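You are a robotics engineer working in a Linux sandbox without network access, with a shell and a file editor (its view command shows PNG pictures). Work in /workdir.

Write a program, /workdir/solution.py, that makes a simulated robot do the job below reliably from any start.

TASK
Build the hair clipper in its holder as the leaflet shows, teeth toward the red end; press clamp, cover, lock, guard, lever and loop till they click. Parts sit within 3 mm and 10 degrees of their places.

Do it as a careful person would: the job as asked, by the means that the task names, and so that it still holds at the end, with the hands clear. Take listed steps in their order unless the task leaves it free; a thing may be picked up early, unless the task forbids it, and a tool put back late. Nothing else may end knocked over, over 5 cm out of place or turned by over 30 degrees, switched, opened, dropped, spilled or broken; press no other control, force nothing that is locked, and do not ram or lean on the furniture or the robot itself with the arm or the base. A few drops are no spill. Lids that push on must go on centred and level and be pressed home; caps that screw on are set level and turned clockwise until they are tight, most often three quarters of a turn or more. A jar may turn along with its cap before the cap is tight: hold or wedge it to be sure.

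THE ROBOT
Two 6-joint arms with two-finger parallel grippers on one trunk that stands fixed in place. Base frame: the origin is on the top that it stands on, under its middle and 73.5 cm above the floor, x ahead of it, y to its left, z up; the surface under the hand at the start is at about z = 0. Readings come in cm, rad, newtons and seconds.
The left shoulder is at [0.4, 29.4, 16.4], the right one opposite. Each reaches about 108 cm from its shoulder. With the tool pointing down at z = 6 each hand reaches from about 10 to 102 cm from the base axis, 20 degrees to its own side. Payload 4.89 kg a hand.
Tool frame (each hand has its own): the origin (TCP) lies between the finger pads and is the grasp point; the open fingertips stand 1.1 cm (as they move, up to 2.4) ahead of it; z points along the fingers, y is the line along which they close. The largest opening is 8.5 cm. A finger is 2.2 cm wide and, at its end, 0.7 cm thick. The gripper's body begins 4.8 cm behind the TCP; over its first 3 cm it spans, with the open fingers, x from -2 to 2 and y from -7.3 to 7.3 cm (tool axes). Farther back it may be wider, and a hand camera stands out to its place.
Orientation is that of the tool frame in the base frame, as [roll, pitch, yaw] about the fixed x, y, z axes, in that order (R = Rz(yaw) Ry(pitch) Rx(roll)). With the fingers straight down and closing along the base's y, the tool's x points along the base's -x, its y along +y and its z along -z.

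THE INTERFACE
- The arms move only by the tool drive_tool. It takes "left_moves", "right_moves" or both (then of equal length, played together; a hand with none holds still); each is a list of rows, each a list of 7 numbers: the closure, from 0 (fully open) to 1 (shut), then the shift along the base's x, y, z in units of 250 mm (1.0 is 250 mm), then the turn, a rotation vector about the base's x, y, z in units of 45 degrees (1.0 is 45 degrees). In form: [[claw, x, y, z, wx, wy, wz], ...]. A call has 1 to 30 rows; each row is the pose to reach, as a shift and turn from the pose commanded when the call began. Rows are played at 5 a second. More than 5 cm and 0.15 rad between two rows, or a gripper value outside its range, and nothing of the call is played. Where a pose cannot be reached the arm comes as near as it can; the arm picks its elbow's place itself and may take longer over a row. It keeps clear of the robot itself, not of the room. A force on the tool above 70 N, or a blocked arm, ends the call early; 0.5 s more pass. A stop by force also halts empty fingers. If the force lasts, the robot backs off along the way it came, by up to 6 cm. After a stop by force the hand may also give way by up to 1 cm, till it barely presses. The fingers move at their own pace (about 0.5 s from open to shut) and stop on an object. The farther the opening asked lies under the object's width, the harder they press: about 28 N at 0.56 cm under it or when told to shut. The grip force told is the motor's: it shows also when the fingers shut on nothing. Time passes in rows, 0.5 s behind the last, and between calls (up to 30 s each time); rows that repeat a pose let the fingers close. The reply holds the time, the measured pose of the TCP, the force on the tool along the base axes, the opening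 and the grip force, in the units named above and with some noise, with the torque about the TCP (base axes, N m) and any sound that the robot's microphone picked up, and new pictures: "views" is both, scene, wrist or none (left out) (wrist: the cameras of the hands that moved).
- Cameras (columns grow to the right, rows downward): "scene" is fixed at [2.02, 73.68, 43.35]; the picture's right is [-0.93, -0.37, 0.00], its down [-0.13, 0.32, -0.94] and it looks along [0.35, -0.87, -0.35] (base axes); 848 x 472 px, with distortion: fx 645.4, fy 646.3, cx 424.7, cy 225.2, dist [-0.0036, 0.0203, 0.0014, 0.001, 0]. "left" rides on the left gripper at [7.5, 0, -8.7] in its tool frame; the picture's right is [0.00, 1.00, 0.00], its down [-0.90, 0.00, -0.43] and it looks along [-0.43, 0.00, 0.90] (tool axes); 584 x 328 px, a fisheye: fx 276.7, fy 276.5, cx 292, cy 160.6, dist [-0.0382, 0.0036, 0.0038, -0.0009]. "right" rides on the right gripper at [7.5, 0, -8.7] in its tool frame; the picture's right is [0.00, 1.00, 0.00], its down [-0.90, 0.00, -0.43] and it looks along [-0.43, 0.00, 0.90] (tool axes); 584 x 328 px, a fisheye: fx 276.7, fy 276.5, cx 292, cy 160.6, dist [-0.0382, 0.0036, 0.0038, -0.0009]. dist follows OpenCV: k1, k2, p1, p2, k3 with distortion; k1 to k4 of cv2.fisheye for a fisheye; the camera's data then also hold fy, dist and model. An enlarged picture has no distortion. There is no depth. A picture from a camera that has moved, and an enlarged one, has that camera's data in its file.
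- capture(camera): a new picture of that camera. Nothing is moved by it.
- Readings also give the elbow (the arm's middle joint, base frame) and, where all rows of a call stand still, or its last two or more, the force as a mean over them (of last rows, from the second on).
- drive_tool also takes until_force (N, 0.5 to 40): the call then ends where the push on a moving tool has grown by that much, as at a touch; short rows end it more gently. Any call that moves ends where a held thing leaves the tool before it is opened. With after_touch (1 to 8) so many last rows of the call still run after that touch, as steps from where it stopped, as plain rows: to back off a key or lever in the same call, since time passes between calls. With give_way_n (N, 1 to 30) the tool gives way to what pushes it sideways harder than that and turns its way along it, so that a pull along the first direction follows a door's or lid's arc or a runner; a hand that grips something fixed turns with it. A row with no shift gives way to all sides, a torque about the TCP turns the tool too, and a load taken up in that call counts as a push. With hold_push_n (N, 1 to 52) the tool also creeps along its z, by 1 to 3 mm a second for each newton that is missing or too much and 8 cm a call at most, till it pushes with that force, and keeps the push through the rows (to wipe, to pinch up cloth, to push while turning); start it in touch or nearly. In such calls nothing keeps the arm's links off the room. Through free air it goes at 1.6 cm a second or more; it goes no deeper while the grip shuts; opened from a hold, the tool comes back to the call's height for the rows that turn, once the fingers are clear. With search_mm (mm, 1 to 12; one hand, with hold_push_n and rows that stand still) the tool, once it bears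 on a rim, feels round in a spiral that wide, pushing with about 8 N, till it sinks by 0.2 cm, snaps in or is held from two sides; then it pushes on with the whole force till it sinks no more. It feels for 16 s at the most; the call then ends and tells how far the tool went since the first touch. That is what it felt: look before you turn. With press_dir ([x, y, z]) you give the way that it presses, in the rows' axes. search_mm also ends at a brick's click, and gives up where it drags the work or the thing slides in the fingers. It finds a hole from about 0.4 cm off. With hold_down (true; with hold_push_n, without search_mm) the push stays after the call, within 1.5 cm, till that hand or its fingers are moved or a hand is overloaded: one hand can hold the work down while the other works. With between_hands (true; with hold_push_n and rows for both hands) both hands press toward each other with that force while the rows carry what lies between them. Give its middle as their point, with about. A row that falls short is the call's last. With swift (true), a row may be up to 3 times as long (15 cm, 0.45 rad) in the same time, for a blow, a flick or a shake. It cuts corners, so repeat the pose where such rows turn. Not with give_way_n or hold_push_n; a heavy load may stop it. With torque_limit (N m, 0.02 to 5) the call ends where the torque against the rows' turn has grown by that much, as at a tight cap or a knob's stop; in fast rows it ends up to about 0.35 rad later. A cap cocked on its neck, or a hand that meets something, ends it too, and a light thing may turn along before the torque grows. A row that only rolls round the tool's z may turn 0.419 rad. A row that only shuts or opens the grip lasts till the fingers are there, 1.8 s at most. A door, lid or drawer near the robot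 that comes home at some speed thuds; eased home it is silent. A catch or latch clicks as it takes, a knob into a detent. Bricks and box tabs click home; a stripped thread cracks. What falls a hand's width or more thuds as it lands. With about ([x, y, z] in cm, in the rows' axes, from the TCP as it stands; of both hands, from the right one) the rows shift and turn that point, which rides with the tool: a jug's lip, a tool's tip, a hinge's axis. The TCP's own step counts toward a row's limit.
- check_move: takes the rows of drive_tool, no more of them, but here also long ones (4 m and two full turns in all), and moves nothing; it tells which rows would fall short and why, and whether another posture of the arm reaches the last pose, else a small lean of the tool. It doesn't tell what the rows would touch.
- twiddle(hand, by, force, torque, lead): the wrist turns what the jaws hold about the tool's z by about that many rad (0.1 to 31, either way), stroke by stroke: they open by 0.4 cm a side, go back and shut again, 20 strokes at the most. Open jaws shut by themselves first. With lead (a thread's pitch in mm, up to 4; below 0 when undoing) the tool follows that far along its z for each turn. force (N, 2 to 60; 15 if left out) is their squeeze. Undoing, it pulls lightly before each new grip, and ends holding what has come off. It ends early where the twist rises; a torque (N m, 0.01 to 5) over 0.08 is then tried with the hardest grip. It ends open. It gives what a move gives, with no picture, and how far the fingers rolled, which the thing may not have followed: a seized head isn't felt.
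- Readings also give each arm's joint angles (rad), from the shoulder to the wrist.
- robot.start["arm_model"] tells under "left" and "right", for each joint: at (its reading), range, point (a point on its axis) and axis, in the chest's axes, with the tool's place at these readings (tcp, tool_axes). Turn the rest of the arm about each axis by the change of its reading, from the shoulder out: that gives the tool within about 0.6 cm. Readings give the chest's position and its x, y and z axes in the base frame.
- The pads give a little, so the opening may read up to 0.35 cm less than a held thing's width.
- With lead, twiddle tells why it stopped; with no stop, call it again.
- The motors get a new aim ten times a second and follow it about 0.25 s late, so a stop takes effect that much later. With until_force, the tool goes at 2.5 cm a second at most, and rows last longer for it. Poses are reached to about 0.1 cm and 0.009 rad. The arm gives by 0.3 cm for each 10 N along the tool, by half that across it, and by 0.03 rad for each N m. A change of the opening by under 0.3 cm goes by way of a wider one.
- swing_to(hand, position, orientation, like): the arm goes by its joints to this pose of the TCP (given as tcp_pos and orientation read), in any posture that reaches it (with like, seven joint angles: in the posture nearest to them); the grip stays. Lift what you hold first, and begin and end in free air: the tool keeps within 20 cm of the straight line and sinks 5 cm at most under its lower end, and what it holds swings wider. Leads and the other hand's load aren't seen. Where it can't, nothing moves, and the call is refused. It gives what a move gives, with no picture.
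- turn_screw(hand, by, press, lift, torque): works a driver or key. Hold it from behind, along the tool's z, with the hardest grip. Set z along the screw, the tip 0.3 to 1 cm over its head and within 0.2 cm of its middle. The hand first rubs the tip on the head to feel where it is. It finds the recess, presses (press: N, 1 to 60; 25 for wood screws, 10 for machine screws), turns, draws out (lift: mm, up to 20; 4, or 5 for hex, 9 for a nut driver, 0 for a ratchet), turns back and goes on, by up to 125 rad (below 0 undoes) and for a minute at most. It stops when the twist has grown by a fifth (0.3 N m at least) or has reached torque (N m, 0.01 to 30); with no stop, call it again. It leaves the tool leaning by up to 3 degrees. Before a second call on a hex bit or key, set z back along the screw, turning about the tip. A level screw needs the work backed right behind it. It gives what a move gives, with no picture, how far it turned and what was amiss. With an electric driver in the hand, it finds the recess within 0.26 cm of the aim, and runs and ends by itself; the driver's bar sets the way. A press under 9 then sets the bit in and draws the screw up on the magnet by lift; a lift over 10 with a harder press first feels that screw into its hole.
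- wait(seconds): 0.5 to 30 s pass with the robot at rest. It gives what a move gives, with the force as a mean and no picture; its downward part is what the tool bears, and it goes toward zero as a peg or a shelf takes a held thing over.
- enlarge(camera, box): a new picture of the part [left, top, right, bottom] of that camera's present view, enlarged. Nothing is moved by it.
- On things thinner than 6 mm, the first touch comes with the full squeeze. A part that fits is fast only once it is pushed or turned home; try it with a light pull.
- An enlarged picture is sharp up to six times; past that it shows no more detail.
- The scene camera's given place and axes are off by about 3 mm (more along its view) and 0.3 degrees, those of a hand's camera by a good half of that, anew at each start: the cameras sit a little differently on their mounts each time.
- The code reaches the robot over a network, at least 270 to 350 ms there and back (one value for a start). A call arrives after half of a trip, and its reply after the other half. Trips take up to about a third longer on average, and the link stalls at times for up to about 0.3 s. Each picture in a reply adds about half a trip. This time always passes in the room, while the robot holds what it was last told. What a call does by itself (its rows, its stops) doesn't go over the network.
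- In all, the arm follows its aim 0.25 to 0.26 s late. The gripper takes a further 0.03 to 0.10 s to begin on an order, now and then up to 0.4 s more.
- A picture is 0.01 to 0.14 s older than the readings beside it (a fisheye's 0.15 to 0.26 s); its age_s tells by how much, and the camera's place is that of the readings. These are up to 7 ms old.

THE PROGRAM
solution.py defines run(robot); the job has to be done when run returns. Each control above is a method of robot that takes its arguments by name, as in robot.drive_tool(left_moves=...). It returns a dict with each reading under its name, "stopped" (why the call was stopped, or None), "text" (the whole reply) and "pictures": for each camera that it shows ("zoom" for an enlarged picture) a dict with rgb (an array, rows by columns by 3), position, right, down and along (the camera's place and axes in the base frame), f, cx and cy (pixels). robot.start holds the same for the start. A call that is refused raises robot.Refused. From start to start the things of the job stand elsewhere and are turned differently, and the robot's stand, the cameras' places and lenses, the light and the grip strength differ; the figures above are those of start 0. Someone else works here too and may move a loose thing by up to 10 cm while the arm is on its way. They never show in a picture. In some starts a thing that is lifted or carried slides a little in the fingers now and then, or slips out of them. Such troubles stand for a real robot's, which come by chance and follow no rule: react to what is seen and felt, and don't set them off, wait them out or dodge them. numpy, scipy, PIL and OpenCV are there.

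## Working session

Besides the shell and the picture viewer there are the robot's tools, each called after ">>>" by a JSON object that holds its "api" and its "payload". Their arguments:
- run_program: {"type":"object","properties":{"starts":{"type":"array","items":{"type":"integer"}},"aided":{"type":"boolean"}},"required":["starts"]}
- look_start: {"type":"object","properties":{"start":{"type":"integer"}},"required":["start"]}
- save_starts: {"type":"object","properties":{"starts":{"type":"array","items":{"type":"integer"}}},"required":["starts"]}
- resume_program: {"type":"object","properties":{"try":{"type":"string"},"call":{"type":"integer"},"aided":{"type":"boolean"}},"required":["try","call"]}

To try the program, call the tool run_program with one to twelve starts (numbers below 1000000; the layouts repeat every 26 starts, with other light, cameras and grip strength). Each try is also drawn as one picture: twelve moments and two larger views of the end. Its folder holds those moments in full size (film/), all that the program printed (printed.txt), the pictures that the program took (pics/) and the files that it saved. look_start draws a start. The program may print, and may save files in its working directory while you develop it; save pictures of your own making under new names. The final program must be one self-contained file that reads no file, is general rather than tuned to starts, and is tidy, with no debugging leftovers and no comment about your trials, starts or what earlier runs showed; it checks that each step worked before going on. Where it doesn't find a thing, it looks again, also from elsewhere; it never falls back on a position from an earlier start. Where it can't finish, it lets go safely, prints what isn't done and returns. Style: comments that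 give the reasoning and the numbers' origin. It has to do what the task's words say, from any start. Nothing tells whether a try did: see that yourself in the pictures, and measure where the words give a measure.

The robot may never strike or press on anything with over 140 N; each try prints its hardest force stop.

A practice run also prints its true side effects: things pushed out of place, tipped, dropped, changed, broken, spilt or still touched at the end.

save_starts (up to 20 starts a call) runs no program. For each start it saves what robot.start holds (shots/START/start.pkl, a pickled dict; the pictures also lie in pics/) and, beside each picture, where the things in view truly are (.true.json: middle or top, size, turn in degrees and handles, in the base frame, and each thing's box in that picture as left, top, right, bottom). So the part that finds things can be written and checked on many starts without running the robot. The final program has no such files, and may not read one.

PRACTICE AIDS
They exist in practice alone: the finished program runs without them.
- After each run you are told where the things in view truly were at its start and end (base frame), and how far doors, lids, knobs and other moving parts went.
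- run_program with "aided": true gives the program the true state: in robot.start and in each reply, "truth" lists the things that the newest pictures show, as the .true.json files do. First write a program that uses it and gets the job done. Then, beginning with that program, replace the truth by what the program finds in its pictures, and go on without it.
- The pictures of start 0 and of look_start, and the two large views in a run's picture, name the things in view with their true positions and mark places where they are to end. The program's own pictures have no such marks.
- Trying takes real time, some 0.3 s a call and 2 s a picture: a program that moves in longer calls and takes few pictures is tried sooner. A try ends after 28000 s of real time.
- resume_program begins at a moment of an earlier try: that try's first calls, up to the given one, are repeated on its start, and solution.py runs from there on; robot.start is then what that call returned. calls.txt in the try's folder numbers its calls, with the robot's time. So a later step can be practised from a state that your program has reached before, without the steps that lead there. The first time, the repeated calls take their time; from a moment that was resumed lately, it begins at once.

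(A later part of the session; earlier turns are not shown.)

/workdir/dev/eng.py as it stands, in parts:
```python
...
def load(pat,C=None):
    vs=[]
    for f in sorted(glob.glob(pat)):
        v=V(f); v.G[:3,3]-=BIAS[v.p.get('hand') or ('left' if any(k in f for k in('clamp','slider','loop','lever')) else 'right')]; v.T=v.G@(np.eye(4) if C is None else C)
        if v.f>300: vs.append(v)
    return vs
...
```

```bash
cd /workdir && sed -n 290,545p src/80_job.py; cat dev/replay.py dev/t55.py; ps -o pid,etime,time,rss,cmd -p 13337,13339,13340,13341
```

```text
        moved = arm.pose @ inv(hand)
        T = pose(*apply(moved, T[:3, 3])[:2], T[2, 3], yaw_of(moved)) @ pose(*-T[:3, 3]) @ T @ hold.turn
        view = self.close_view(part, T)
        T, _ = fit(view, shape, T, [0.1, 0.1, 0, 0, 0, 0.02], about=shape.pivot(T))
        hold.held, hold.imprint = inv(arm.pose) @ T, imprint(view, shape, T)
        return True

    def close_on(self, hold, hand):
        """Feels its way down to the hand pose and closes the fingers; tells whether they have the part."""
        arm, opening = self.arm, self.arm.opening
        arm.advance(hand[:3, 3] - arm.pose[:3, 3], 5, 0.4)
        if np.linalg.norm(hand[:3, 3] - arm.pose[:3, 3]) < 0.4:
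            arm.trim(hand, 0.06, 4)
            arm.fingers(hold.narrowest - SQUEEZE)
            if self.holding(hold):
                self.hold, hold.snaps_before = hold, arm.heard.count("snap")
                return True
            arm.fingers(opening)
        return False

    def holding(self, hold):
        return hold.narrowest - 0.35 < self.arm.width < hold.widest + 0.35

    def let_go(self, spare):
        self.arm.fingers(self.hold.widest + spare)
        self.hold = None

    def in_fingers(self, view):
        """Notes where the part is in the hand now; tells whether it is still fit to be built in."""
        hold, hand = self.hold, self.arm.pose
        about = hand @ pose(*apply(hold.held, hold.part.shape.middle))
        # It has stayed, slid down or along, or turned about the closing line. One picture can't tell a mix of these
        # from none, and as highlights wander, each has to fit better by a margin.
        guesses = [(pose(), [0.03, 0.03, 0, 0, 0, 0.005], 0)]
        guesses += [(pose(z=-z), [0.015, 0.03, 0.15, 0, 0, 0.005], 0.12) for z in (0.25, 0.5, 0.75, 1)]
        guesses += [(pose(x), [0.15, 0.03, 0, 0, 0, 0.005], 0.15) for x in (-0.3, 0.3)]
        guesses += [(pitch(turn), [0.05, 0.03, 0.05, 0, 0.1, 0.005], 0.22) for turn in (-24, -12, 12, 24)]
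        held, best = hold.held, 0.35
        for move, spread, margin in guesses:
            T, quality = fit(view, hold.imprint, about @ move @ inv(about) @ hand @ held, spread, about=about @ move)
            if quality - margin > best:
                hold.held, best = inv(hand) @ T, quality - margin
        return best > 0.35 and abs(hold.held[0, 2]) < 0.1

    def free_spots(self, hand, resting, choosy):
        """Spots for the held part, the nearest first. choosy: only those where the best next hold is easy, and
        away from where the part has been taken from, as it may have been out of reach there."""
        arm, hold, part = self.arm, self.hold, self.hold.part
        boxes, seat, load = self.boxes_around(part), self.seat_of(part), apply(hold.held, part.box)
        following = [other for other in self.holds if can_lean(other.hand(resting))]
        least = min((other.cost for other in following), default=0)
        following = [other for other in following if other.cost < least + 8]
        spots = [(np.hypot(*(arm.pose[:2, 3] - (x, y))) + abs(turn) / 30, pose(x, y, 0, yaw_of(arm.pose) + turn))
                 for x in range(14, 53, 3) for y in range(-33, 34, 3) for turn in range(-135, 181, 45)]
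        for _, spot in sorted(spots, key=lambda spot: spot[0]):
            if choosy and min(np.hypot(*(spot[:2, 3] - point[:2])) for point in part.taken_from) < 6:
                continue
            balls = np.c_[apply(spot @ resting, part.box), np.full(len(part.box), 3.0 if choosy else 1.5)]
            if any(gap_to_box(balls, *box) < 0 for box in boxes) or hold.trouble(spot @ hand, self.room, boxes) > 3:
                continue
            if choosy and all(other.trouble_at(spot @ resting, self.room, boxes, seat) > 1 for other in following):
                continue
            with suppress(Stopped):
                if arm.can_reach(*self.room.route(arm, pose(z=2) @ spot @ hand, load), spot @ hand):
                    yield spot

    def move_aside(self):
        """Sets the held part down on a free spot, as near to upright as the hand can lean."""
        arm, hold, part = self.arm, self.hold, self.hold.part
        self.back_off()
        self.holds = holds_of(part, self.arms)
        for leans, choosy in ((LEANS, True), (LEANS, False), ((0, 0), False)):
            hand, resting = hold.setting_down(leans)
            spot = next(self.free_spots(hand, resting, choosy), None)
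            if spot is not None:
                break
        else:
            raise Failed("there is no free spot to set it down")
        self.travel(pose(z=2) @ spot @ hand)
        arm.advance([0, 0, -2.3 - 2 * hold.slack], 3)
        if not upright(arm.pose @ hold.held) or arm.pose[2, 3] > hand[2, 3] + 0.5:
            part.fallen = True
        self.let_go(SPARE_OPENING)
        if part.name == "loop" and part.fallen and hold.misses:
            # It looks the same either way up, so that it has not clicked is the only sign that it lies upside down.
            resting = part.shape.stance(resting @ twist([0, 0, 0, np.pi, 0, 0]))
        self.lying[part] = spot @ resting

    # ------------------------------------------------------------ building in

    def site(self, view, built, hiders=()):
        """Where this picture has the holder and the shell. Taken from the same picture as the part in the hand,
        what is left of the camera's error drops out between them."""
        shell = self.parts[0]
        hiders = list(hiders) + [(part.shape, self.seat_of(part)) for part in built[1:]]
        in_holder = [(shell.shape, self.seat_of(shell))] if built else []
        H, _ = fit(view, self.holder, self.holder_at, [0.05, 0.05, 0, 0, 0, 0.003], hiders + in_holder)
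        S = H @ self.shell_in_holder
        if built:
            # It has 0.1 cm of play. Its parallel edges invite a fit that is off by a wall's thickness, so any
            # other than the one from where it was last seen has to be clearly better.
            centred = H @ SHELL_IN_HOLDER
            starts = [(S, 0)] + [(centred @ pose(x, y), 0.05) for x, y in 0.1 * AROUND]
            fits = [(*fit(view, shell.shape, T, [0.05, 0.05, 0, 0, 0, 0.005], hiders), margin) for T, margin in starts]
            fits = [(T, share - margin) for T, share, margin in fits
                    if np.linalg.norm((T - centred)[:2, 3]) < 0.17 and (share > 0.42 or not margin)]
            S, _ = max(fits, key=lambda f: f[1], default=(centred, 0))
        return H, S

    def site_view(self, part, point):
        return self.arm.look_at(point, 6.5 if part.shape.reach > 5 else 4.5)

    def seat_seen(self, view, part):
        hiders = [(part.shape, self.arm.pose @ self.hold.held)]
        _, S = self.site(view, self.built, hiders)
        if part.name == "guard":
            # It clips onto the steel plate, which has some play on its pins.
            plate, lock = self.built[-2:]
            hiders.append((lock.shape, S @ lock.seat))
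            S = fit(view, plate.shape, S @ plate.seat, [0.05, 0.1, 0, 0, 0, 0.02], hiders)[0] @ inv(plate.seat)
        return S @ part.seat

    def lower(self, part, goal):
        """Brings the hand down to the goal; tells whether the part is home."""
        arm = self.arm

        def gap():
            return arm.pose[2, 3] - goal[2, 3] - part.drop

        def clicked():
            return arm.heard.count("snap") > self.hold.snaps_before

        def entered(x, y):
            above = pose(x, y, part.entry + 0.3) @ goal
            arm.go(above)
            arm.trim(above)
            if part.on_tab:
                arm.advance([0, 0, -0.75], 2, 0.06)
                return gap() < part.entry - 0.3 or clicked()
            arm.advance([0, 0, -part.entry - 0.6], 5 if part.clicks else 3)
            return gap() < HOME or clicked()

        # Feeling round takes 8 N, too much for a tab: there the hole is sought by light touches.
        tries = spiral(9, 0.05, 2.0 * self.hold.misses) if part.on_tab else np.zeros((2, 2))
        if not any(entered(x, y) for x, y in tries):
            if part.on_tab:
                return False
            arm.feel_round()
        if not part.clicks:
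            return gap() < HOME
        # At some 24 N the parts begin to slide in the fingers, and the guard levers the lock off.
        for force in (9, 14):
            if not clicked() and gap() > -0.4:
                arm.advance([0, 0, -gap() - 0.2 - GIVE * force], force, 0.1)
        if not clicked():
            # Where the push has tipped the clipper, the catch may take as it comes level again.
            arm.go(pose(z=max(0.3, gap() + 0.3)) @ goal, step=0.15)
            if clicked():
                arm.go(goal, step=0.15)
        return clicked()

    def insert(self, part):
        """One try at putting the held part on its seat and letting go; tells whether it is there."""
        arm, hold, hover = self.arm, self.hold, pose(z=5 if part.on_tab else part.entry + 1.5)
        self.travel(hover @ self.seat_of(part) @ inv(hold.held))
        if not self.holding(hold):
            raise Slipped(f"the {part.name} is no longer in the hand")
        view = self.site_view(part, apply(arm.pose @ hold.held, part.shape.middle) - [0, 0, hover[2, 3] / 2.5])
        hold.direct = self.in_fingers(view)
        if not (hold.direct and self.lower(part, self.seat_seen(view, part) @ inv(hold.held))):
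            return False
        hand = arm.pose
        self.let_go(0.6)
        arm.go(pose(z=2) @ arm.aim)
        arm.opening = OPEN
        arm.go(pose(z=2.5) @ arm.aim)
        if part.clicks or self.seated(part):
            self.built.append(part)
            return True
        # It lies askew where it was let go: it is taken out, and taken anew from the table.
        arm.opening, hold.direct = hold.width + 0.6, False
        arm.go(pose(z=2) @ hand)
        if not self.close_on(hold, hand):
            raise Slipped(f"the {part.name} is not where it was let go")
        return False

    def seated(self, part):
        """Whether a part that has no click is on its seat: no other pose may fit the picture better."""
        shape, view = part.shape, self.site_view(part, apply(self.seat_of(part), part.shape.middle))
        H, S = self.site(view, self.built + [part])
        T, quality = fit(view, shape, S @ part.seat, [0.15, 0.15, 0, 0.02, 0.02, 0.05])
        for roll, tilt in ((0, 0), (0.2, 0), (-0.2, 0), (0, 0.2), (0, -0.2)):
            about = shape.pivot(T) @ twist([0, 0, 0.3 if roll or tilt else part.entry, roll, tilt, 0])
            U, better = fit(view, shape, about @ inv(shape.pivot(T)) @ T, [0.2, 0.2, 0.05, 0.05, 0.05, 0.05],
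                            about=about)
            if quality < 0.3 or better > quality + 0.1 and apart(shape, U, T) > 0.3:
                return False
        self.shell_in_holder = inv(H) @ S
        return True

    def press_again(self):
        """After the sound of a catch that opens: presses the catches of the head home again, with shut fingertips."""
        arm = self.arm
        for _ in range(3):
            if "pop" not in self.arms[0].heard + self.arms[1].heard:
                return
            self.arms[0].heard = self.arms[1].heard = ""
            for part in [part for part in self.built if part.name in ("cover", "lock", "guard")]:
                top = apply(self.seat_of(part), [min(0, part.grip[0][0, 3]), 0, part.high[2]])
                arm.opening = 0
                self.travel(pose(*top, yaw_of(arm.aim)) @ pose(z=tip_depth(0) + 1))
                arm.advance([0, 0, -1.6], 9, 0.1)
        raise Failed("a catch keeps opening")

    def build_in(self, part):
        self.holds, self.pinched, self.just_fallen = holds_of(part, self.arms), [], False
        self.before = self.arm, self.holder_views()
        for _ in range(30):
            try:
                if self.hold is None:
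                    self.pick(part)
                elif not self.hold.direct or self.hold.misses == 3:
                    self.move_aside()
                else:
                    self.hold.misses += 1
                    if self.insert(part):
                        return
            except Slipped:
                self.hold, part.fallen, self.just_fallen = None, True, True
                self.lost_at[part] = self.arm.pose[:2, 3]
            except Stopped:
                pass    # the next round goes on from where the hand has got to
        raise Failed("it would not go in")

    def run(self):
        troubles = (Failed, Stopped, self.robot.Refused)
        try:
            self.survey()
            for part in self.parts[len(self.built):]:
                self.build_in(part)
                self.press_again()
        except troubles as trouble:
            print(f"Stopped: {trouble}. Not built in:", ", ".join(part.name for part in self.parts[len(self.built):]))
        if self.hold is not None:
            with suppress(*troubles):
                self.move_aside()
        with suppress(*troubles):
            self.back_off()
            self.travel(self.room.rest_pose(self.arm))


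def run(robot):
    Job(robot).run()
from lib import *
class Rb:
    def __init__(s): s.start=pickle.load(open(sorted(glob.glob('/workdir/shots/*/start.pkl'))[0],'rb'))
def nums(run): return sorted(int(os.path.basename(f)[:3]) for f in glob.glob('/workdir/runs/%s/pics/*.png'%run) if not os.path.basename(f).startswith('000'))
def kind(run,n): return glob.glob('/workdir/runs/%s/pics/%03d_*.png'%(run,n))[0].split('_')[-1][:-4]
def setup(run):
    job=Job(Rb()); N=nums(run); wide=[n for n in N[:24] if kind(run,n)!='zoom']; W=[loadp(run,n,8.5) for n in wide]
    job.room.leaflets=find_leaflets(W); job.holder_at=next(H for H in (find_holder(v,job.holder) for v in W) if H is not None)
    job.room.right=find_right_edge(W[0],job.arms[1].base); job.room.front=apply(job.room.leaflets[0],LEAFLET_CORNERS)[:,0].max()
    sweeps=[]
    for side in ('right','left'):
        last=[n for n in wide if kind(run,n)==side][-1]; i=N.index(last); sweeps+=[(side,n) for n in N[i+1:i+5]]
    return job,sweeps
def sight(job,run,side,n,parts=None,radius=22):
    v=loadp(run,n,8.5); arm=job.arms[side=='right']; other=job.arms[side!='right']
    arm.pose=v.hand; other.pose=job.room.rest_pose(other); job.arm=arm; arm.look_at=lambda p,r:v
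    return v,job.sight(np.zeros(3),radius,parts or job.parts)
from replay import *
run=sys.argv[1]; name=sys.argv[2]; job,sweeps=setup(run); P={p.name:p for p in job.parts}
print([(T[:2,3].round(1),round(yaw_of(T))) for T in job.room.leaflets],job.holder_at[:2,3],job.room.right)
allf=[]
for side,n in sweeps:
    v,f=sight(job,run,side,n); allf+=f
    for m,p,T in f:
        if p.name==name:
            px=v.project(apply(T,p.shape.inner)); c,r=px[v.inside(px)].astype(int).T
            tone=tones_of(v,np.ones(v.size[::-1],bool))[r,c].mean(0)
            print(n,'%.2f'%m,apply(T,p.shape.middle).round(1),round(yaw_of(T)),tone.round(2),'off %.1f'%off_tone(p,tone))
L={}; share_out(allf,L)
for p,T in L.items(): print(p.name,apply(T,p.shape.middle).round(1),round(yaw_of(T)),'%.2f'%max(m for m,q,U in allf if U is T))
  PID     ELAPSED     TIME   RSS CMD
13337       21:23 00:00:00  3216 timeout 3000 python3 dev/t60.py
```

```bash
cd /workdir && cat > dev/t61.py <<'EOF'
import glob,json,numpy as np
TR={}
for s in range(26):
    for f in glob.glob('shots/%d/pics/*.true.json'%s)+glob.glob('shots/%d/*.true.json'%s):
        d=json.load(open(f)); d=d if isinstance(d,list) else d.get('things',d)
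        for t in d: TR.setdefault(s,{})[t['name']]=t
import collections
c=collections.Counter(n for s in TR for n in TR[s]); print(c)
print(TR[0][list(TR[0])[0]])
EOF
python3 dev/t61.py; cat src/50_room.py
```

```text
Counter({'circuit board': 25, 'battery pack': 25, 'drive block': 25, 'gold comb plate': 25, 'steel comb plate': 25, 'motor clamp': 25, 'clipper cover': 25, 'taper lever': 25, 'clipper leaflet': 25, 'open clipper shell': 24, 'switch slider': 24, 'plate lock': 24, 'hanging loop': 24, 'clipper motor': 23, 'grey guard comb': 23, 'ribbed rest': 17, 'practice head leaflet': 5, 'pink claw clip': 1})
{'name': 'open clipper shell', 'centre': [52.5, 25.4, 1.7], 'size': [17.3, 6.0, 3.4], 'yaw': -164.0, 'tilt': 0, 'foot_top_z': [0.0, 3.5], 'box': [394, 16, 445, 132]}
# ---------------------------------------------------------------- keeping clear

LEAFLET_SECTION = [(-9.65, 0), (9.65, 0), (5.65, 26.5)]     # its stand from the side, (y, z)
LEAFLET_HALF_WIDTH = 21.0
PEDESTAL = np.array([(0, 0, z, 5.0) for z in (2, 6, 10, 14)] + [(-1, 0, z, 3.0) for z in range(18, 60, 5)])
HOLDER_FOOT = (11.5, 4.5)       # half of its length and width
BUILT_HEIGHT = 7.2      # of the holder with the whole clipper in it
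HEIGHTS = (8.5, 15, 30, 45, 56)     # at which the lowest thing that moves with the hand may cross the table


def gap_between(balls, others):
    return (np.linalg.norm(balls[:, None, :3] - others[:, :3], axis=2) - balls[:, 3:] - others[:, 3]).min()


def gap_to(balls, T, ends, section):
    """Least gap from balls to a counter-clockwise convex section (y, z), drawn out along x between the ends."""
    p = apply(inv(T), balls[:, :3])
    side = np.roll(section, -1, 0) - np.array(section)
    q = p[:, None, 1:] - section
    foot = np.clip((q * side).sum(2) / (side ** 2).sum(1), 0, 1)[..., None] * side
    across = np.linalg.norm(q - foot, axis=2).min(1)
    across[(side[:, 0] * q[..., 1] > side[:, 1] * q[..., 0]).all(1)] *= -1
    along = np.maximum(ends[0] - p[:, 0], p[:, 0] - ends[1])
    distance = np.where((across > 0) & (along > 0), np.hypot(across, along), np.maximum(across, along))
    return (distance - balls[:, 3]).min()


def gap_to_box(balls, T, low, high):
    return gap_to(balls, T, (low[0], high[0]),
                  [(low[1], low[2]), (high[1], low[2]), (high[1], high[2]), (low[1], high[2])])


class Room:
    """What a moving arm has to keep clear of; the robot itself guards only against its own body."""

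    def __init__(self, arms):
        self.arms = arms
        self.leaflets = []
        # Walls stand just beyond the table's right and front edges; until seen, they are taken to be near.
        self.right, self.front = arms[1].base[1] - 8, 68.0

    def rest_pose(self, arm):
        """High up and turned inward, which swings the shoulder's motor back and out of the other hand's way."""
        return pose(*arm.base, 0, -arm.side * 45) @ pose(26, -arm.side * WRIST_OFFSET, 67)

    def clearance(self, arm, T, opening, load=None, other_at=None):
        """The room to spare (cm) with the hand at T and the other at rest: toward the room, and toward the robot."""
        balls = arm.balls(T, opening)
        if balls is None or abs(arm.wrist(T)) > WRIST_RANGE:
            return np.array([-10.0, -10.0])
        hand, own, body = balls[:HAND_BALLS], balls[-12:], np.delete(balls[:-4], FINGER_BALLS, axis=0)
        if load is not None:
            balls = np.vstack([np.c_[apply(T, load), np.full(len(load), 0.5)], balls])
        other = self.arms[arm is self.arms[0]]
        others = other.balls(self.rest_pose(other) if other_at is None else other_at, OPEN)
        # The table's height is known exactly, so a little room toward it is as good as much elsewhere.
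        room = [4 * ((body[:, 2] - body[:, 3]).min() - 1.4), (balls[:-4, 1] - balls[:-4, 3]).min() - (self.right - 2),
                self.front + 2 - (balls[:, 0] + balls[:, 3]).max()]
        room += [gap_to(balls, leaflet, (-LEAFLET_HALF_WIDTH, LEAFLET_HALF_WIDTH), LEAFLET_SECTION) - 0.7
                 for leaflet in self.leaflets]
        # The margins toward the robot's own parts are those at which check_move begins to object.
        robot = [gap_between(balls, others) - 2.0, gap_between(balls, PEDESTAL), gap_between(hand, own) - 2.0]
        return np.array([min(room), min(robot)])

    def ease(self, arm, T):
        """For choosing among poses that would all serve: the room to spare, of which 1 cm is enough."""
        return min(1, *self.clearance(arm, T, OPEN))

    def route(self, arm, goal, load=None, heights=HEIGHTS):
        """Poses that lead to the goal: back along the fingers and up, across over everything low, and in again."""
        start, other = arm.aim, self.arms[arm is self.arms[0]]
        lowest = np.vstack([[(x, y, -2.5) for x in (-1.1, 1.1) for y in (-5, 5)]] + ([] if load is None else [load]))

        def raised(T, height, way):
            return pose(*way * max(0, height - apply(T, lowest)[:, 2].min()) / way[2]) @ T

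        def leaving(T, height):
            stops = [T] if upright(T) else [T, raised(T, 4, T[:3, 2])]
            return stops + [raised(stops[-1], height, UP)]

        def spare(T):
            return self.clearance(arm, T, arm.opening, load, other.aim)

        def passable(stops, need):
            return all((spare(T) >= need).all() for A, B in zip(stops, stops[1:]) for T in arm.line(A, B, 3.0))
        if np.linalg.norm(np.cross(goal[:3, 3] - start[:3, 3], goal[:3, 2])) < 1.0 and \
                np.linalg.norm(untwist(inv(start) @ goal)[3:]) < 0.2:
            return [goal]
        ways = []
        for height in heights:
            out, down = leaving(start, height), leaving(goal, height)[::-1]
            ways.append(out + down)
            for x, y, wrist in np.ndindex(3, 5, 2):
                via = pose(20 + 10 * x, 12 * y - 24, max(height + 2.5, min(out[-1][2, 3], down[0][2, 3])))
                ways.append(out + [via @ pose(yaw=arm.heading(via) + arm.wrist((out[-1], down[0])[wrist]))] + down)
        ways.sort(key=lambda way: len(way) + sum(np.linalg.norm((A - B)[:3, 3]) for A, B in zip(way, way[1:])))
        at_ends = np.minimum(spare(start), spare(goal))
        for enough, less in ((1.0, 0.3), (0.0, 0.6), (-1.0, 1.0)):
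            for way in ways:
                if passable(way, np.minimum(enough, at_ends - less)):
                    return way[1:]
        raise Stopped(f"the {arm.name} hand has no free way")
```

```bash
cd /workdir && ls runs/036_start140/pics | grep png | head -30 | tr '\n' ' '; cat dev/pm.py; python3 dev/pm.py 036_start140 3 520 367 376 396 401 2>&1 | tail -2
```

```text
000_left.png 000_right.png 000_scene.png 006_right.png 009_zoom.png 010_zoom.png 015_zoom.png 016_zoom.png 020_zoom.png 023_zoom.png 026_zoom.png 029_zoom.png 033_left.png 036_zoom.png 037_zoom.png 042_zoom.png 043_zoom.png 047_zoom.png 049_zoom.png 052_zoom.png 054_zoom.png 057_zoom.png 059_zoom.png 063_zoom.png 067_zoom.png 071_zoom.png 074_zoom.png 082_zoom.png 085_zoom.png 087_zoom.png from lib import *
run,cols,w=sys.argv[1],int(sys.argv[2]),int(sys.argv[3])
ims=[label(cv2.resize(cv2.imread(glob.glob('runs/%s/pics/%03d_*.png'%(run,int(n)))[0]),(w,w),interpolation=cv2.INTER_AREA),n) for n in sys.argv[4:]]
mont(ims,cols,'v/a.png')
```

```bash
cd /workdir && python3 dev/pm.py 036_start140 3 520 42 43 367 376 396 401
```

```text
(no output)
```

View /workdir/v/a.png

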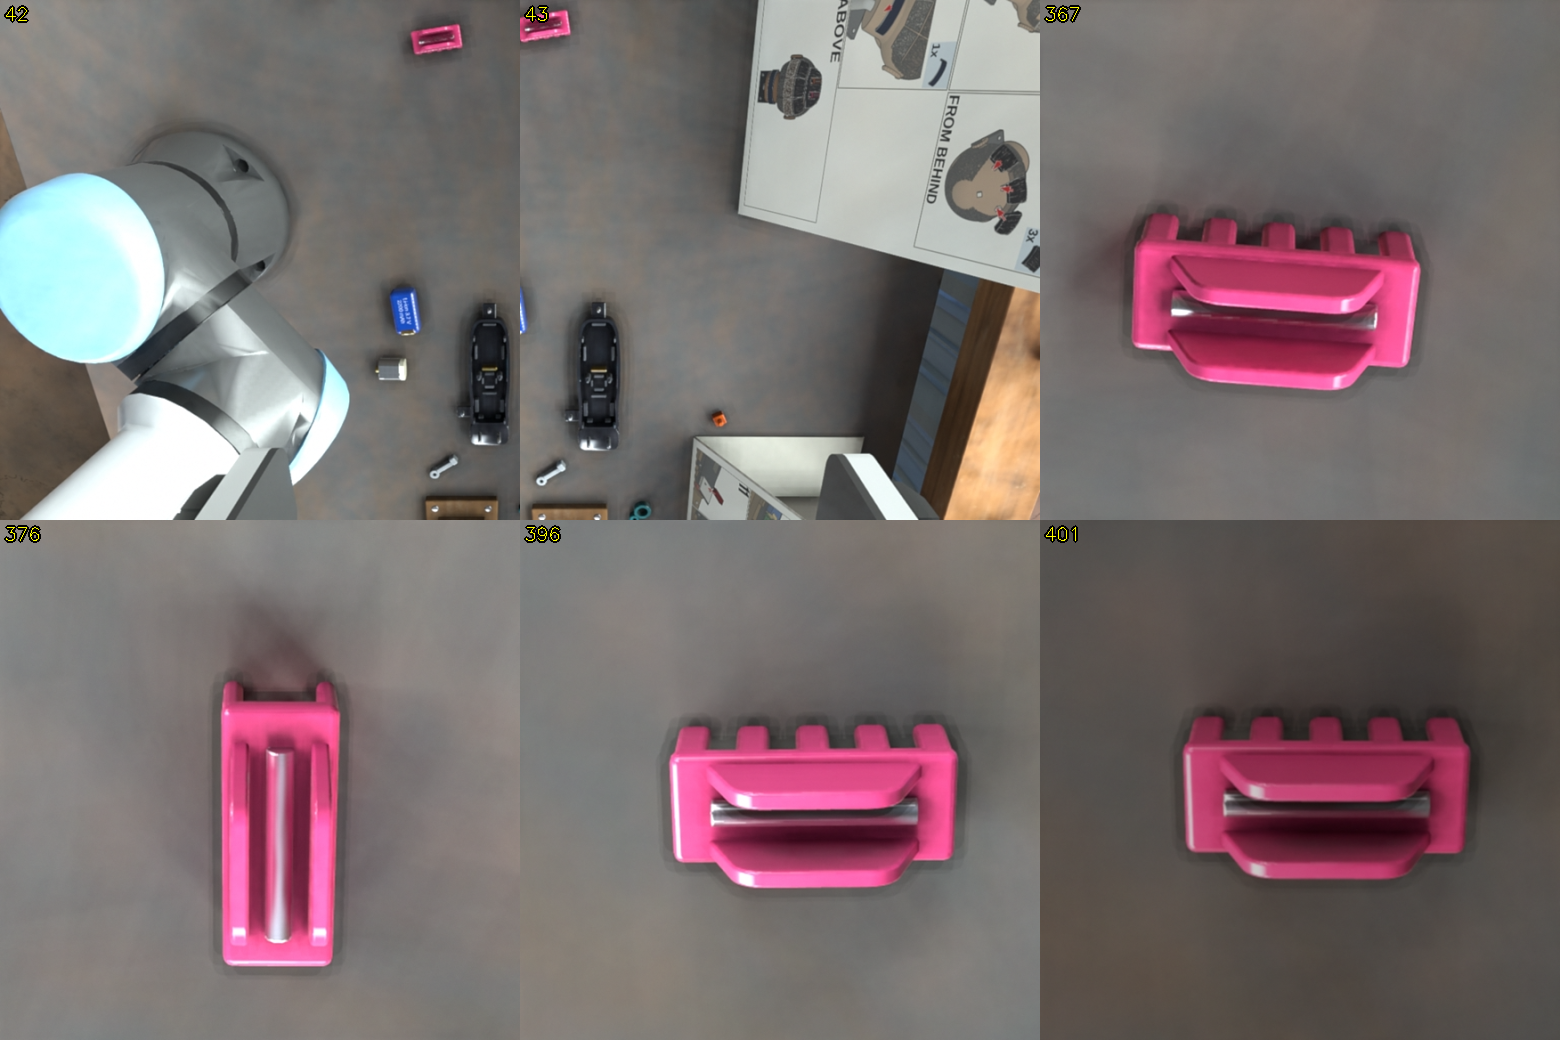

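```bash
cd /workdir && for i in $(seq 1 56); do [ -f dev/tones.pkl ] && break; sleep 10; done; ls -la dev/tones.pkl; cat v/t60.out
```

```text
49ls: cannot access 'dev/tones.pkl': No such file or directory
```

```bash
cd /workdir && cat src/25_parts.py src/30_vision.py
```

```text
SHELL_IN_HOLDER = pose(-1.26, 0, 3.0)
REST_HEIGHT = 1.4       # the thin parts lie on a ribbed rest


class Part:
    """A part and how it is handled.

    seat: its place in the shell.
    grip: where the fingertips end on it, and what they span there.
    cross: the same for a second grip, to move it out of a tight spot.
    entry: how far over its seat it first meets anything.
    drop: how far over its seat it is let go, where the fingertips would meet the rim first.
    fold: in how many turns it looks the same.
    on_tab: its pin stands on a tab beside the shell, where a few newtons tip the clipper.
    rolls: by how many quarter turns it can have tumbled and be told from upright, and be stood up again.
    """

    def __init__(self, name, shape, seat, grip, cross, entry, drop=0.0, fold=1, clicks=False, on_rest=False,
                 on_tab=False, rolls=0):
        self.name, self.shape, self.seat, self.grip, self.cross = name, shape, seat, grip, cross
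        self.entry, self.drop, self.fold, self.clicks, self.on_rest = entry, drop, fold, clicks, on_rest
        self.on_tab, self.rolls = on_tab, rolls
        self.low, self.high = shape.hull.min(0), shape.hull.max(0)
        self.box = self.low + (self.high - self.low) * np.array(list(np.ndindex(5, 2, 2))) / [4, 1, 1]
        # The share of its edges that counts as seeing it. Chance finds fewer of a large part's, and so does a true
        # fit, as the large ones are dark on dark.
        self.enough = min(0.42, 0.25 + 0.35 / shape.reach)
        self.fallen = False     # once it has, it may lie any way up
        self.taken_from = []

    def stances(self):
        standing = self.shape.stance(pose())
        stances = [standing, pose(z=REST_HEIGHT) @ standing] if self.on_rest else [standing]
        if self.fallen and self.rolls:
            stances += [T for T in self.shape.tumbled() if self.rolls == 2 or T[2, 2] > -0.7]
        return stances


def leaflet_steps():
    """The parts in the leaflet's order."""
    return [
        # Between the holder's side stops and clear of the lever's tab.
        Part("shell", shell_shape(), pose(), (pose(1.2, 0, 0.55), 4.5), (pose(-2, 0, 0.3), 4.5), 0.9),
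        # The fingers stand ahead of the board's posts and over the ribs.
        Part("slider", slider_shape(), pose(0.65, 0, 0.38), (pose(0.75, 0, 0.62), 1.2), (pose(0, 0, 0.2), 1.2), 0.35,
             fold=4, rolls=1),
        # Held by its two tall components: it is too thin to be pinched off a table.
        Part("board", board_shape(), pose(0.65, 0, 1.47), (pose(0.7, 0.06, 0.3), 2.28),
             (pose(0.875, -0.4, 0.3, 90), 0.73), 0.75, on_rest=True),
        Part("motor", motor_shape(), pose(3.75, 0, 0.38), (pose(0, 0, 1.0), 2.38), (pose(0.2, 0, 0.3, 90), 3.18), 0.7,
             drop=0.23, rolls=1),
        Part("battery", battery_shape(), pose(-3.65, 0, 0.38), (pose(0.3, 0, 1.05), 2.6), (pose(0, 0, 0.3, 90), 4.8),
             0.9, drop=0.2, rolls=2),
        Part("clamp", clamp_shape(), pose(3.75, 0, 1.0), (pose(0, 0, 0.85), 3.15), (pose(0, 0, 0.5, 90), 1.2), 1.2,
             fold=2, clicks=True, rolls=2),
        Part("cover", cover_shape(), pose(0, 0, 1.6), (pose(-0.5, 0, 0.3), 4.55), (pose(-2, 0, 0.2), 4.55), 1.0,
             clicks=True),
        Part("block", pinned_shape(-0.9, 1.6, 1.7, 0.9), pose(7.05, 0, 1.6), (pose(0.35, 0, 0.2), 3.4),
             (pose(0.35, 0, 0.15, 90), 2.5), 1.9, rolls=1),
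        Part("gold plate", pinned_shape(-0.8, 2.3, 2.0, 0.24, 0.5), pose(7.05, 0, 2.5), (pose(0.6, 0, -0.2), 4.0),
             (pose(1.0, 0, -0.12, 90), 3.6), 1.0, on_rest=True),
        Part("steel plate", pinned_shape(-1.0, 2.7, 2.3, 0.3, 0.5), pose(7.05, 0, 2.75), (pose(0.7, 0, -0.2), 4.6),
             (pose(1.1, 0, -0.12, 90), 4.2), 0.75, on_rest=True),
        Part("lock", lock_shape(), pose(7.05, 0, 3.05), (pose(0.25, 0, 0.25), 3.4), (pose(0, 0, 0.15, 90), 1.4), 0.45,
             fold=2, clicks=True, rolls=2),
        Part("guard", guard_shape(), pose(9.74, 0, 2.43), (pose(-0.6, 0, 0.15), 5.28), (pose(0, 0, 0.2, 90), 3.5), 0.65,
             clicks=True, rolls=2),
        # Held by its ends and at the fingers' very edge, so that they pass the ribs on the cover's side.
        Part("lever", lever_shape(), pose(4.45, -3.05, 1.21), (pose(-1.4, -0.75, 0.2, 90), 4.0),
             (pose(-1.6, -0.1, 0.15), 0.6), 0.75, clicks=True, on_tab=True, rolls=2),
        # Held by the large ring: beside the small one the fingers would meet the shell.
        Part("loop", loop_shape(), pose(-8.0, 0, 1.21), (pose(-1.435, 0, 0.15), 1.98), (pose(-0.92, 0, 0.15, 90), 3.0),
             0.75, clicks=True, on_tab=True, rolls=1),
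    ]


def hand_shape(width):
    """The fingers and their links, as far as they hide things from the hand's camera."""
    s, tip = Shape(1.0), -tip_depth(width)
    for side in (1, -1):
        s.box(-1.2, 1.2, side * (width / 2 - 0.02), side * (width / 2 + 0.85), tip - 0.05, tip + 4)
        s.box(-0.9, 0.9, side * width / 2, side * (width / 2 + 1.5), tip + 1.2, tip + 4, edges="")
        s.box(-2.0, 2.0, side * (width / 2 - 0.1), side * (width / 2 + 3.6), tip + 3.6, 8, edges="")
    s.box(-2.0, 2.0, -7, 7, 4.6, 8, edges="")
    return s.finish()


# ---------------------------------------------------------------- seeing

class View:
    """A picture, the pose of its camera (x right, y down, z along), and the (shape, pose) pairs that hide things."""

    def __init__(self, picture, camera, hiders=()):
        self.rgb = np.ascontiguousarray(picture["rgb"])
        self.camera, self.hiders = camera, list(hiders)
        self.size = np.array(self.rgb.shape[1::-1])
        self.focal = np.array([picture["f"], picture.get("fy", picture["f"])], float)
        self.centre = np.array([picture["cx"], picture["cy"]], float)
        self.fisheye = np.array(picture["dist"][:4], float) if picture.get("model") == "fisheye" else None
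        self.smooth = cv2.GaussianBlur(self.rgb.astype(np.float32), (0, 0), 0.9)

    def project(self, points):
        P = (np.asarray(points, float) - self.camera[:3, 3]) @ self.camera[:3, :3]
        if self.fisheye is None:
            return self.centre + self.focal * P[..., :2] / np.maximum(P[..., 2:], 1e-3)
        radius = np.linalg.norm(P[..., :2], axis=-1, keepdims=True) + 1e-12
        angle = np.arctan2(radius, P[..., 2:])
        return self.centre + self.focal * P[..., :2] / radius * self.bent(angle)

    def bent(self, angle):
        return angle * np.polyval(np.r_[self.fisheye[::-1], 1], angle ** 2)

    def meet(self, pixels, z):
        """Where the rays of these pixels meet the level z."""
        q = (np.asarray(pixels, float) - self.centre) / self.focal
        if self.fisheye is not None:
            radius = np.linalg.norm(q, axis=-1, keepdims=True) + 1e-12
            angles = np.linspace(0, 1.45, 200)
            q = q / radius * np.tan(np.interp(radius, self.bent(angles), angles))
        ray = np.concatenate([q, np.ones_like(q[..., :1])], -1) @ self.camera[:3, :3].T
        return self.camera[:3, 3] + ray * (z - self.camera[2, 3]) / ray[..., 2:]

    def scale(self, point):
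        """Pixels per cm at this point."""
        return np.linalg.norm(self.project(point + 0.01 * self.camera[:3, 1]) - self.project(point)) * 100

    def inside(self, pixels, margin=3):
        return ((pixels >= margin) & (pixels < self.size - margin - 1)).all(-1)

    def sample(self, pixels):
        Q = np.asarray(pixels, np.float32)
        return cv2.remap(self.smooth, Q[..., 0], Q[..., 1], cv2.INTER_LINEAR, borderMode=cv2.BORDER_REPLICATE)

    def edges_of(self, shape, T, hiders=()):
        """The shape's edge points in sight (own frame), their pixels, and the edges' normals in the picture."""
        eye = apply(inv(T), self.camera[:3, 3])
        points, facing = shape.facing(eye)
        seen = np.flatnonzero(facing)
        seen = seen[~shape.hides(points[seen], eye)]
        for other, place in self.hiders + list(hiders):
            back = inv(place)
            seen = seen[~other.hides(apply(back @ T, points[seen]), apply(back, self.camera[:3, 3]))]
        pixels = self.project(apply(T, points[seen]))
        along = self.project(apply(T, points[seen] + 0.01 * shape.tangents[seen])) - pixels
        return points[seen], pixels, unit(np.c_[-along[:, 1], along[:, 0]])

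    def nearest_edges(self, pixels, normals, reach):
        """For each pixel: how far along its normal the likeliest edge lies, and how clear that is (0 to 1)."""
        steps = np.arange(-np.ceil(reach) - 1, np.ceil(reach) + 1.01, 0.5)
        line = pixels[:, None] + normals[:, None] * steps[:, None]
        along = np.c_[normals[:, 1], -normals[:, 0]][:, None]
        before, middle, after = (self.sample(line + d * along) for d in (-1.5, 0, 1.5))
        profile = (before + middle + after) / 3
        across = np.linalg.norm(profile[:, 2:] - profile[:, :-2], axis=2)
        # A true edge changes across the line and not along it.
        clear = np.maximum(0, across - 0.5 * np.linalg.norm(after - before, axis=2)[:, 1:-1])[:, 1:-1]
        peak = (across[:, 1:-1] >= across[:, :-2]) & (across[:, 1:-1] > across[:, 2:])
        merit = peak * clear ** 0.7 * np.exp(-(steps[2:-2] / reach) ** 2)
        rows, best = np.arange(len(pixels)), merit.argmax(1)
        a, b, c = (across[rows, best + k] for k in range(3))
        offset = steps[best + 2] + 0.25 * np.clip((a - c) / np.minimum(a - 2 * b + c, -1e-6), -1, 1)
        strength = (clear * peak)[rows, best] ** 2
        return offset, strength / (strength + FAINT ** 2)


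FAINT = 4.0         # grey levels per pixel: an edge this faint counts half; the cameras' grain stays under it
EDGE_ERROR = 0.06   # cm: what one edge point is worth, given that its neighbours share the model's error


def matches(view, shape, T, reach, hiders=()):
    """Edge points (own frame), where the picture has them, their normals and weights; reach in cm."""
    points, pixels, normals = view.edges_of(shape, T, hiders)
    keep = view.inside(pixels)
    points, pixels, normals = points[keep], pixels[keep], normals[keep]
    if not len(points):
        return points, pixels, normals, np.zeros(0)
    offset, weight = view.nearest_edges(pixels, normals, max(2.0, reach * view.scale(apply(T, points.mean(0)))))
    return points, pixels + normals * offset[:, None], normals, weight


def settle(misfit, weight, v, spread, tolerance):
    """Robust Gauss-Newton steps on misfit(v) (cm), with v held near zero by its spread."""
    free = np.flatnonzero(spread)
    for _ in range(4):
        r = misfit(v)
        J = np.array([(misfit(v + 1e-4 * np.eye(len(v))[k]) - r) / 1e-4 for k in free]).T
        w = weight / (1 + (r / tolerance) ** 2) / EDGE_ERROR ** 2
        v = v.copy()
        v[free] -= np.linalg.solve(J.T @ (J * w[:, None]) + np.diag(spread[free] ** -2.0),
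                                   J.T @ (w * r) + v[free] / spread[free] ** 2)
    return v


def fit(view, shape, start, spread, hiders=(), about=None, reaches=(0.2, 0.12, 0.07, 0.05)):
    """Lays the shape's edges on the picture's. spread: how far it may shift (cm) and turn (rad) in the frame
    about. Gives the pose and the share of the edges that were found there."""
    about = start if about is None else about
    spread, rest, v = np.array(spread, float), inv(about) @ start, np.zeros(6)
    for reach in reaches:
        T = about @ twist(v) @ rest
        points, pixels, normals, weight = matches(view, shape, T, reach, hiders)
        if len(points) < 8:
            return start, 0.0
        scale = view.scale(apply(T, points.mean(0)))

        def misfit(u):
            return ((view.project(apply(about @ twist(u) @ rest, points)) - pixels) * normals).sum(1) / scale
        v = settle(misfit, weight, v, spread, max(0.3 * reach, 0.6 / scale))
    return about @ twist(v) @ rest, float(np.mean(weight * np.exp(-(misfit(v) / max(0.035, 1 / scale)) ** 2)))


def scan(view, shape, poses, radius, grain, keep):
    """Tries each pose at every level shift up to radius, in steps of grain (cm); gives the best (merit, pose)."""
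    middle = apply(poses[0], shape.middle)
    scale = view.scale(middle)
    shrink = min(1.0, 1 / (grain * scale))
    span, half = int(np.ceil(radius * scale * shrink)), int((radius + 1.3 * shape.reach) * scale * shrink) + 4
    small = cv2.resize(view.rgb, None, fx=shrink, fy=shrink, interpolation=cv2.INTER_AREA)
    origin = np.round(view.project(middle) * shrink) - half
    small = cv2.warpAffine(small, np.c_[np.eye(2), -origin], (2 * half + 1,) * 2, borderMode=cv2.BORDER_REPLICATE)
    gy, gx = np.gradient(cv2.GaussianBlur(small.astype(np.float32), (0, 0), 0.6), axis=(0, 1))
    xx, xy, yy = (gx * gx).sum(2), (gx * gy).sum(2), (gy * gy).sum(2)
    # For twelve ways: how much more the colour changes that way than at right angles to it.
    maps = np.array([(xx - yy) * np.cos(a) + 2 * xy * np.sin(a) for a in np.arange(12) * np.pi / 6], np.float32)
    maps = np.maximum(maps / (xx + yy + (1.5 * FAINT) ** 2), -0.2)
    in_picture = view.inside((np.dstack(np.indices(xx.shape)[::-1]) + origin) / shrink, 0)
    windows = np.lib.stride_tricks.sliding_window_view(maps * in_picture, (2 * span + 1,) * 2, (1, 2))
    found = []
    for T in poses:
        _, pixels, normals = view.edges_of(shape, T)
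        if len(pixels) < 8:
            continue
        every = 1 + len(pixels) // 250
        corner = np.round((pixels[::every] + 0.5) * shrink - 0.5 - origin).astype(int) - span
        corner = np.clip(corner, 0, 2 * (half - span))
        way = np.round(np.arctan2(normals[::every, 1], normals[::every, 0]) * 12 / np.pi).astype(int) % 12
        merit = windows[way, corner[:, 1], corner[:, 0]].mean(0)
        # Shadows, highlights and evenly spaced teeth give side peaks, and the true one need not be the highest.
        peaks = np.argwhere(merit == cv2.dilate(merit, np.ones((5, 5))))
        middle = apply(T, shape.middle)
        for peak in peaks[np.argsort(-merit[tuple(peaks.T)])[:3]]:
            shift = view.meet(view.project(middle) + (peak[::-1] - span) / shrink, middle[2]) - middle
            found.append((float(merit[tuple(peak)]), pose(*shift) @ T))
    best = []
    for merit, T in sorted(found, key=lambda f: -f[0]):
        if len(best) < keep and all(apart(shape, T, other) > 3.5 * grain for _, other in best):
            best.append((merit, T))
    return best


def apart(shape, A, B):
    """How far the shape's farthest point moves between two poses."""
    return np.linalg.norm(apply(A, shape.hull) - apply(B, shape.hull), axis=1).max()


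def turned(shape, T, turns):
    """The shape at T turned about the vertical through its middle, by each of the turns."""
    pivot = shape.pivot(T)
    return [pivot @ pose(yaw=turn) @ inv(pivot) @ T for turn in turns]


def placings(view, shape, near, radius, turns, keep):
    """The shape's best fits in the stance of the pose near, within radius of it and turned by one of the turns."""
    pixel = 1 / view.scale(apply(near, shape.middle))
    grain, fits = max(0.06, shape.reach / 30, radius / 40, pixel), []
    for _, T in scan(view, shape, turned(shape, near, turns), radius, grain, keep):
        if grain > max(0.1, pixel):
            T = (scan(view, shape, turned(shape, T, np.arange(-3, 3.1, 0.75)), 2 * grain, 0.08, 1) or [(0, T)])[0][1]
        fits.append(fit(view, shape, T, [0.3, 0.3, 0, 0, 0, 0.1], about=shape.pivot(T)))
    return fits


def place_of(view, shape, near, radius, turns):
    return max(placings(view, shape, near, radius, turns, 5), key=lambda f: f[1], default=(near, 0.0))


def imprint(view, shape, T):
    """The shape's clear edges just as this enlarged picture has them. That holds from this viewpoint only, but it
    is free of the model's errors, which would else pass for a slide of the part in the fingers."""
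    points, pixels, normals, weight = matches(view, shape, T, 0.06)
    clear, camera = weight > 0.7, inv(T) @ view.camera
    depth = apply(inv(camera), points[clear])[:, 2:]
    copy = Shape(shape.spacing)
    copy.points = apply(camera, np.c_[(pixels[clear] - view.centre) / view.focal * depth, depth])
    copy.tangents = normals[clear, ::-1] * [1, -1] @ camera[:3, :2].T
    copy.n1 = copy.n2 = unit(camera[:3, 3] - copy.points)
    copy.radius, copy.kind = np.zeros(len(depth)), np.full(len(depth), MARK)
    return copy
```

```bash
cd /workdir && for i in $(seq 1 56); do [ -f dev/tones.pkl ] && break; sleep 10; done; ls -la dev/tones.pkl; cat v/t60.out; ps -o pid,etime,time,rss,cmd -p 13340,13341
```

```text
-rw-r--r-- 1 agent agent 7757162 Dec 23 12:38 dev/tones.pkl
49
  PID     ELAPSED     TIME   RSS CMD
```

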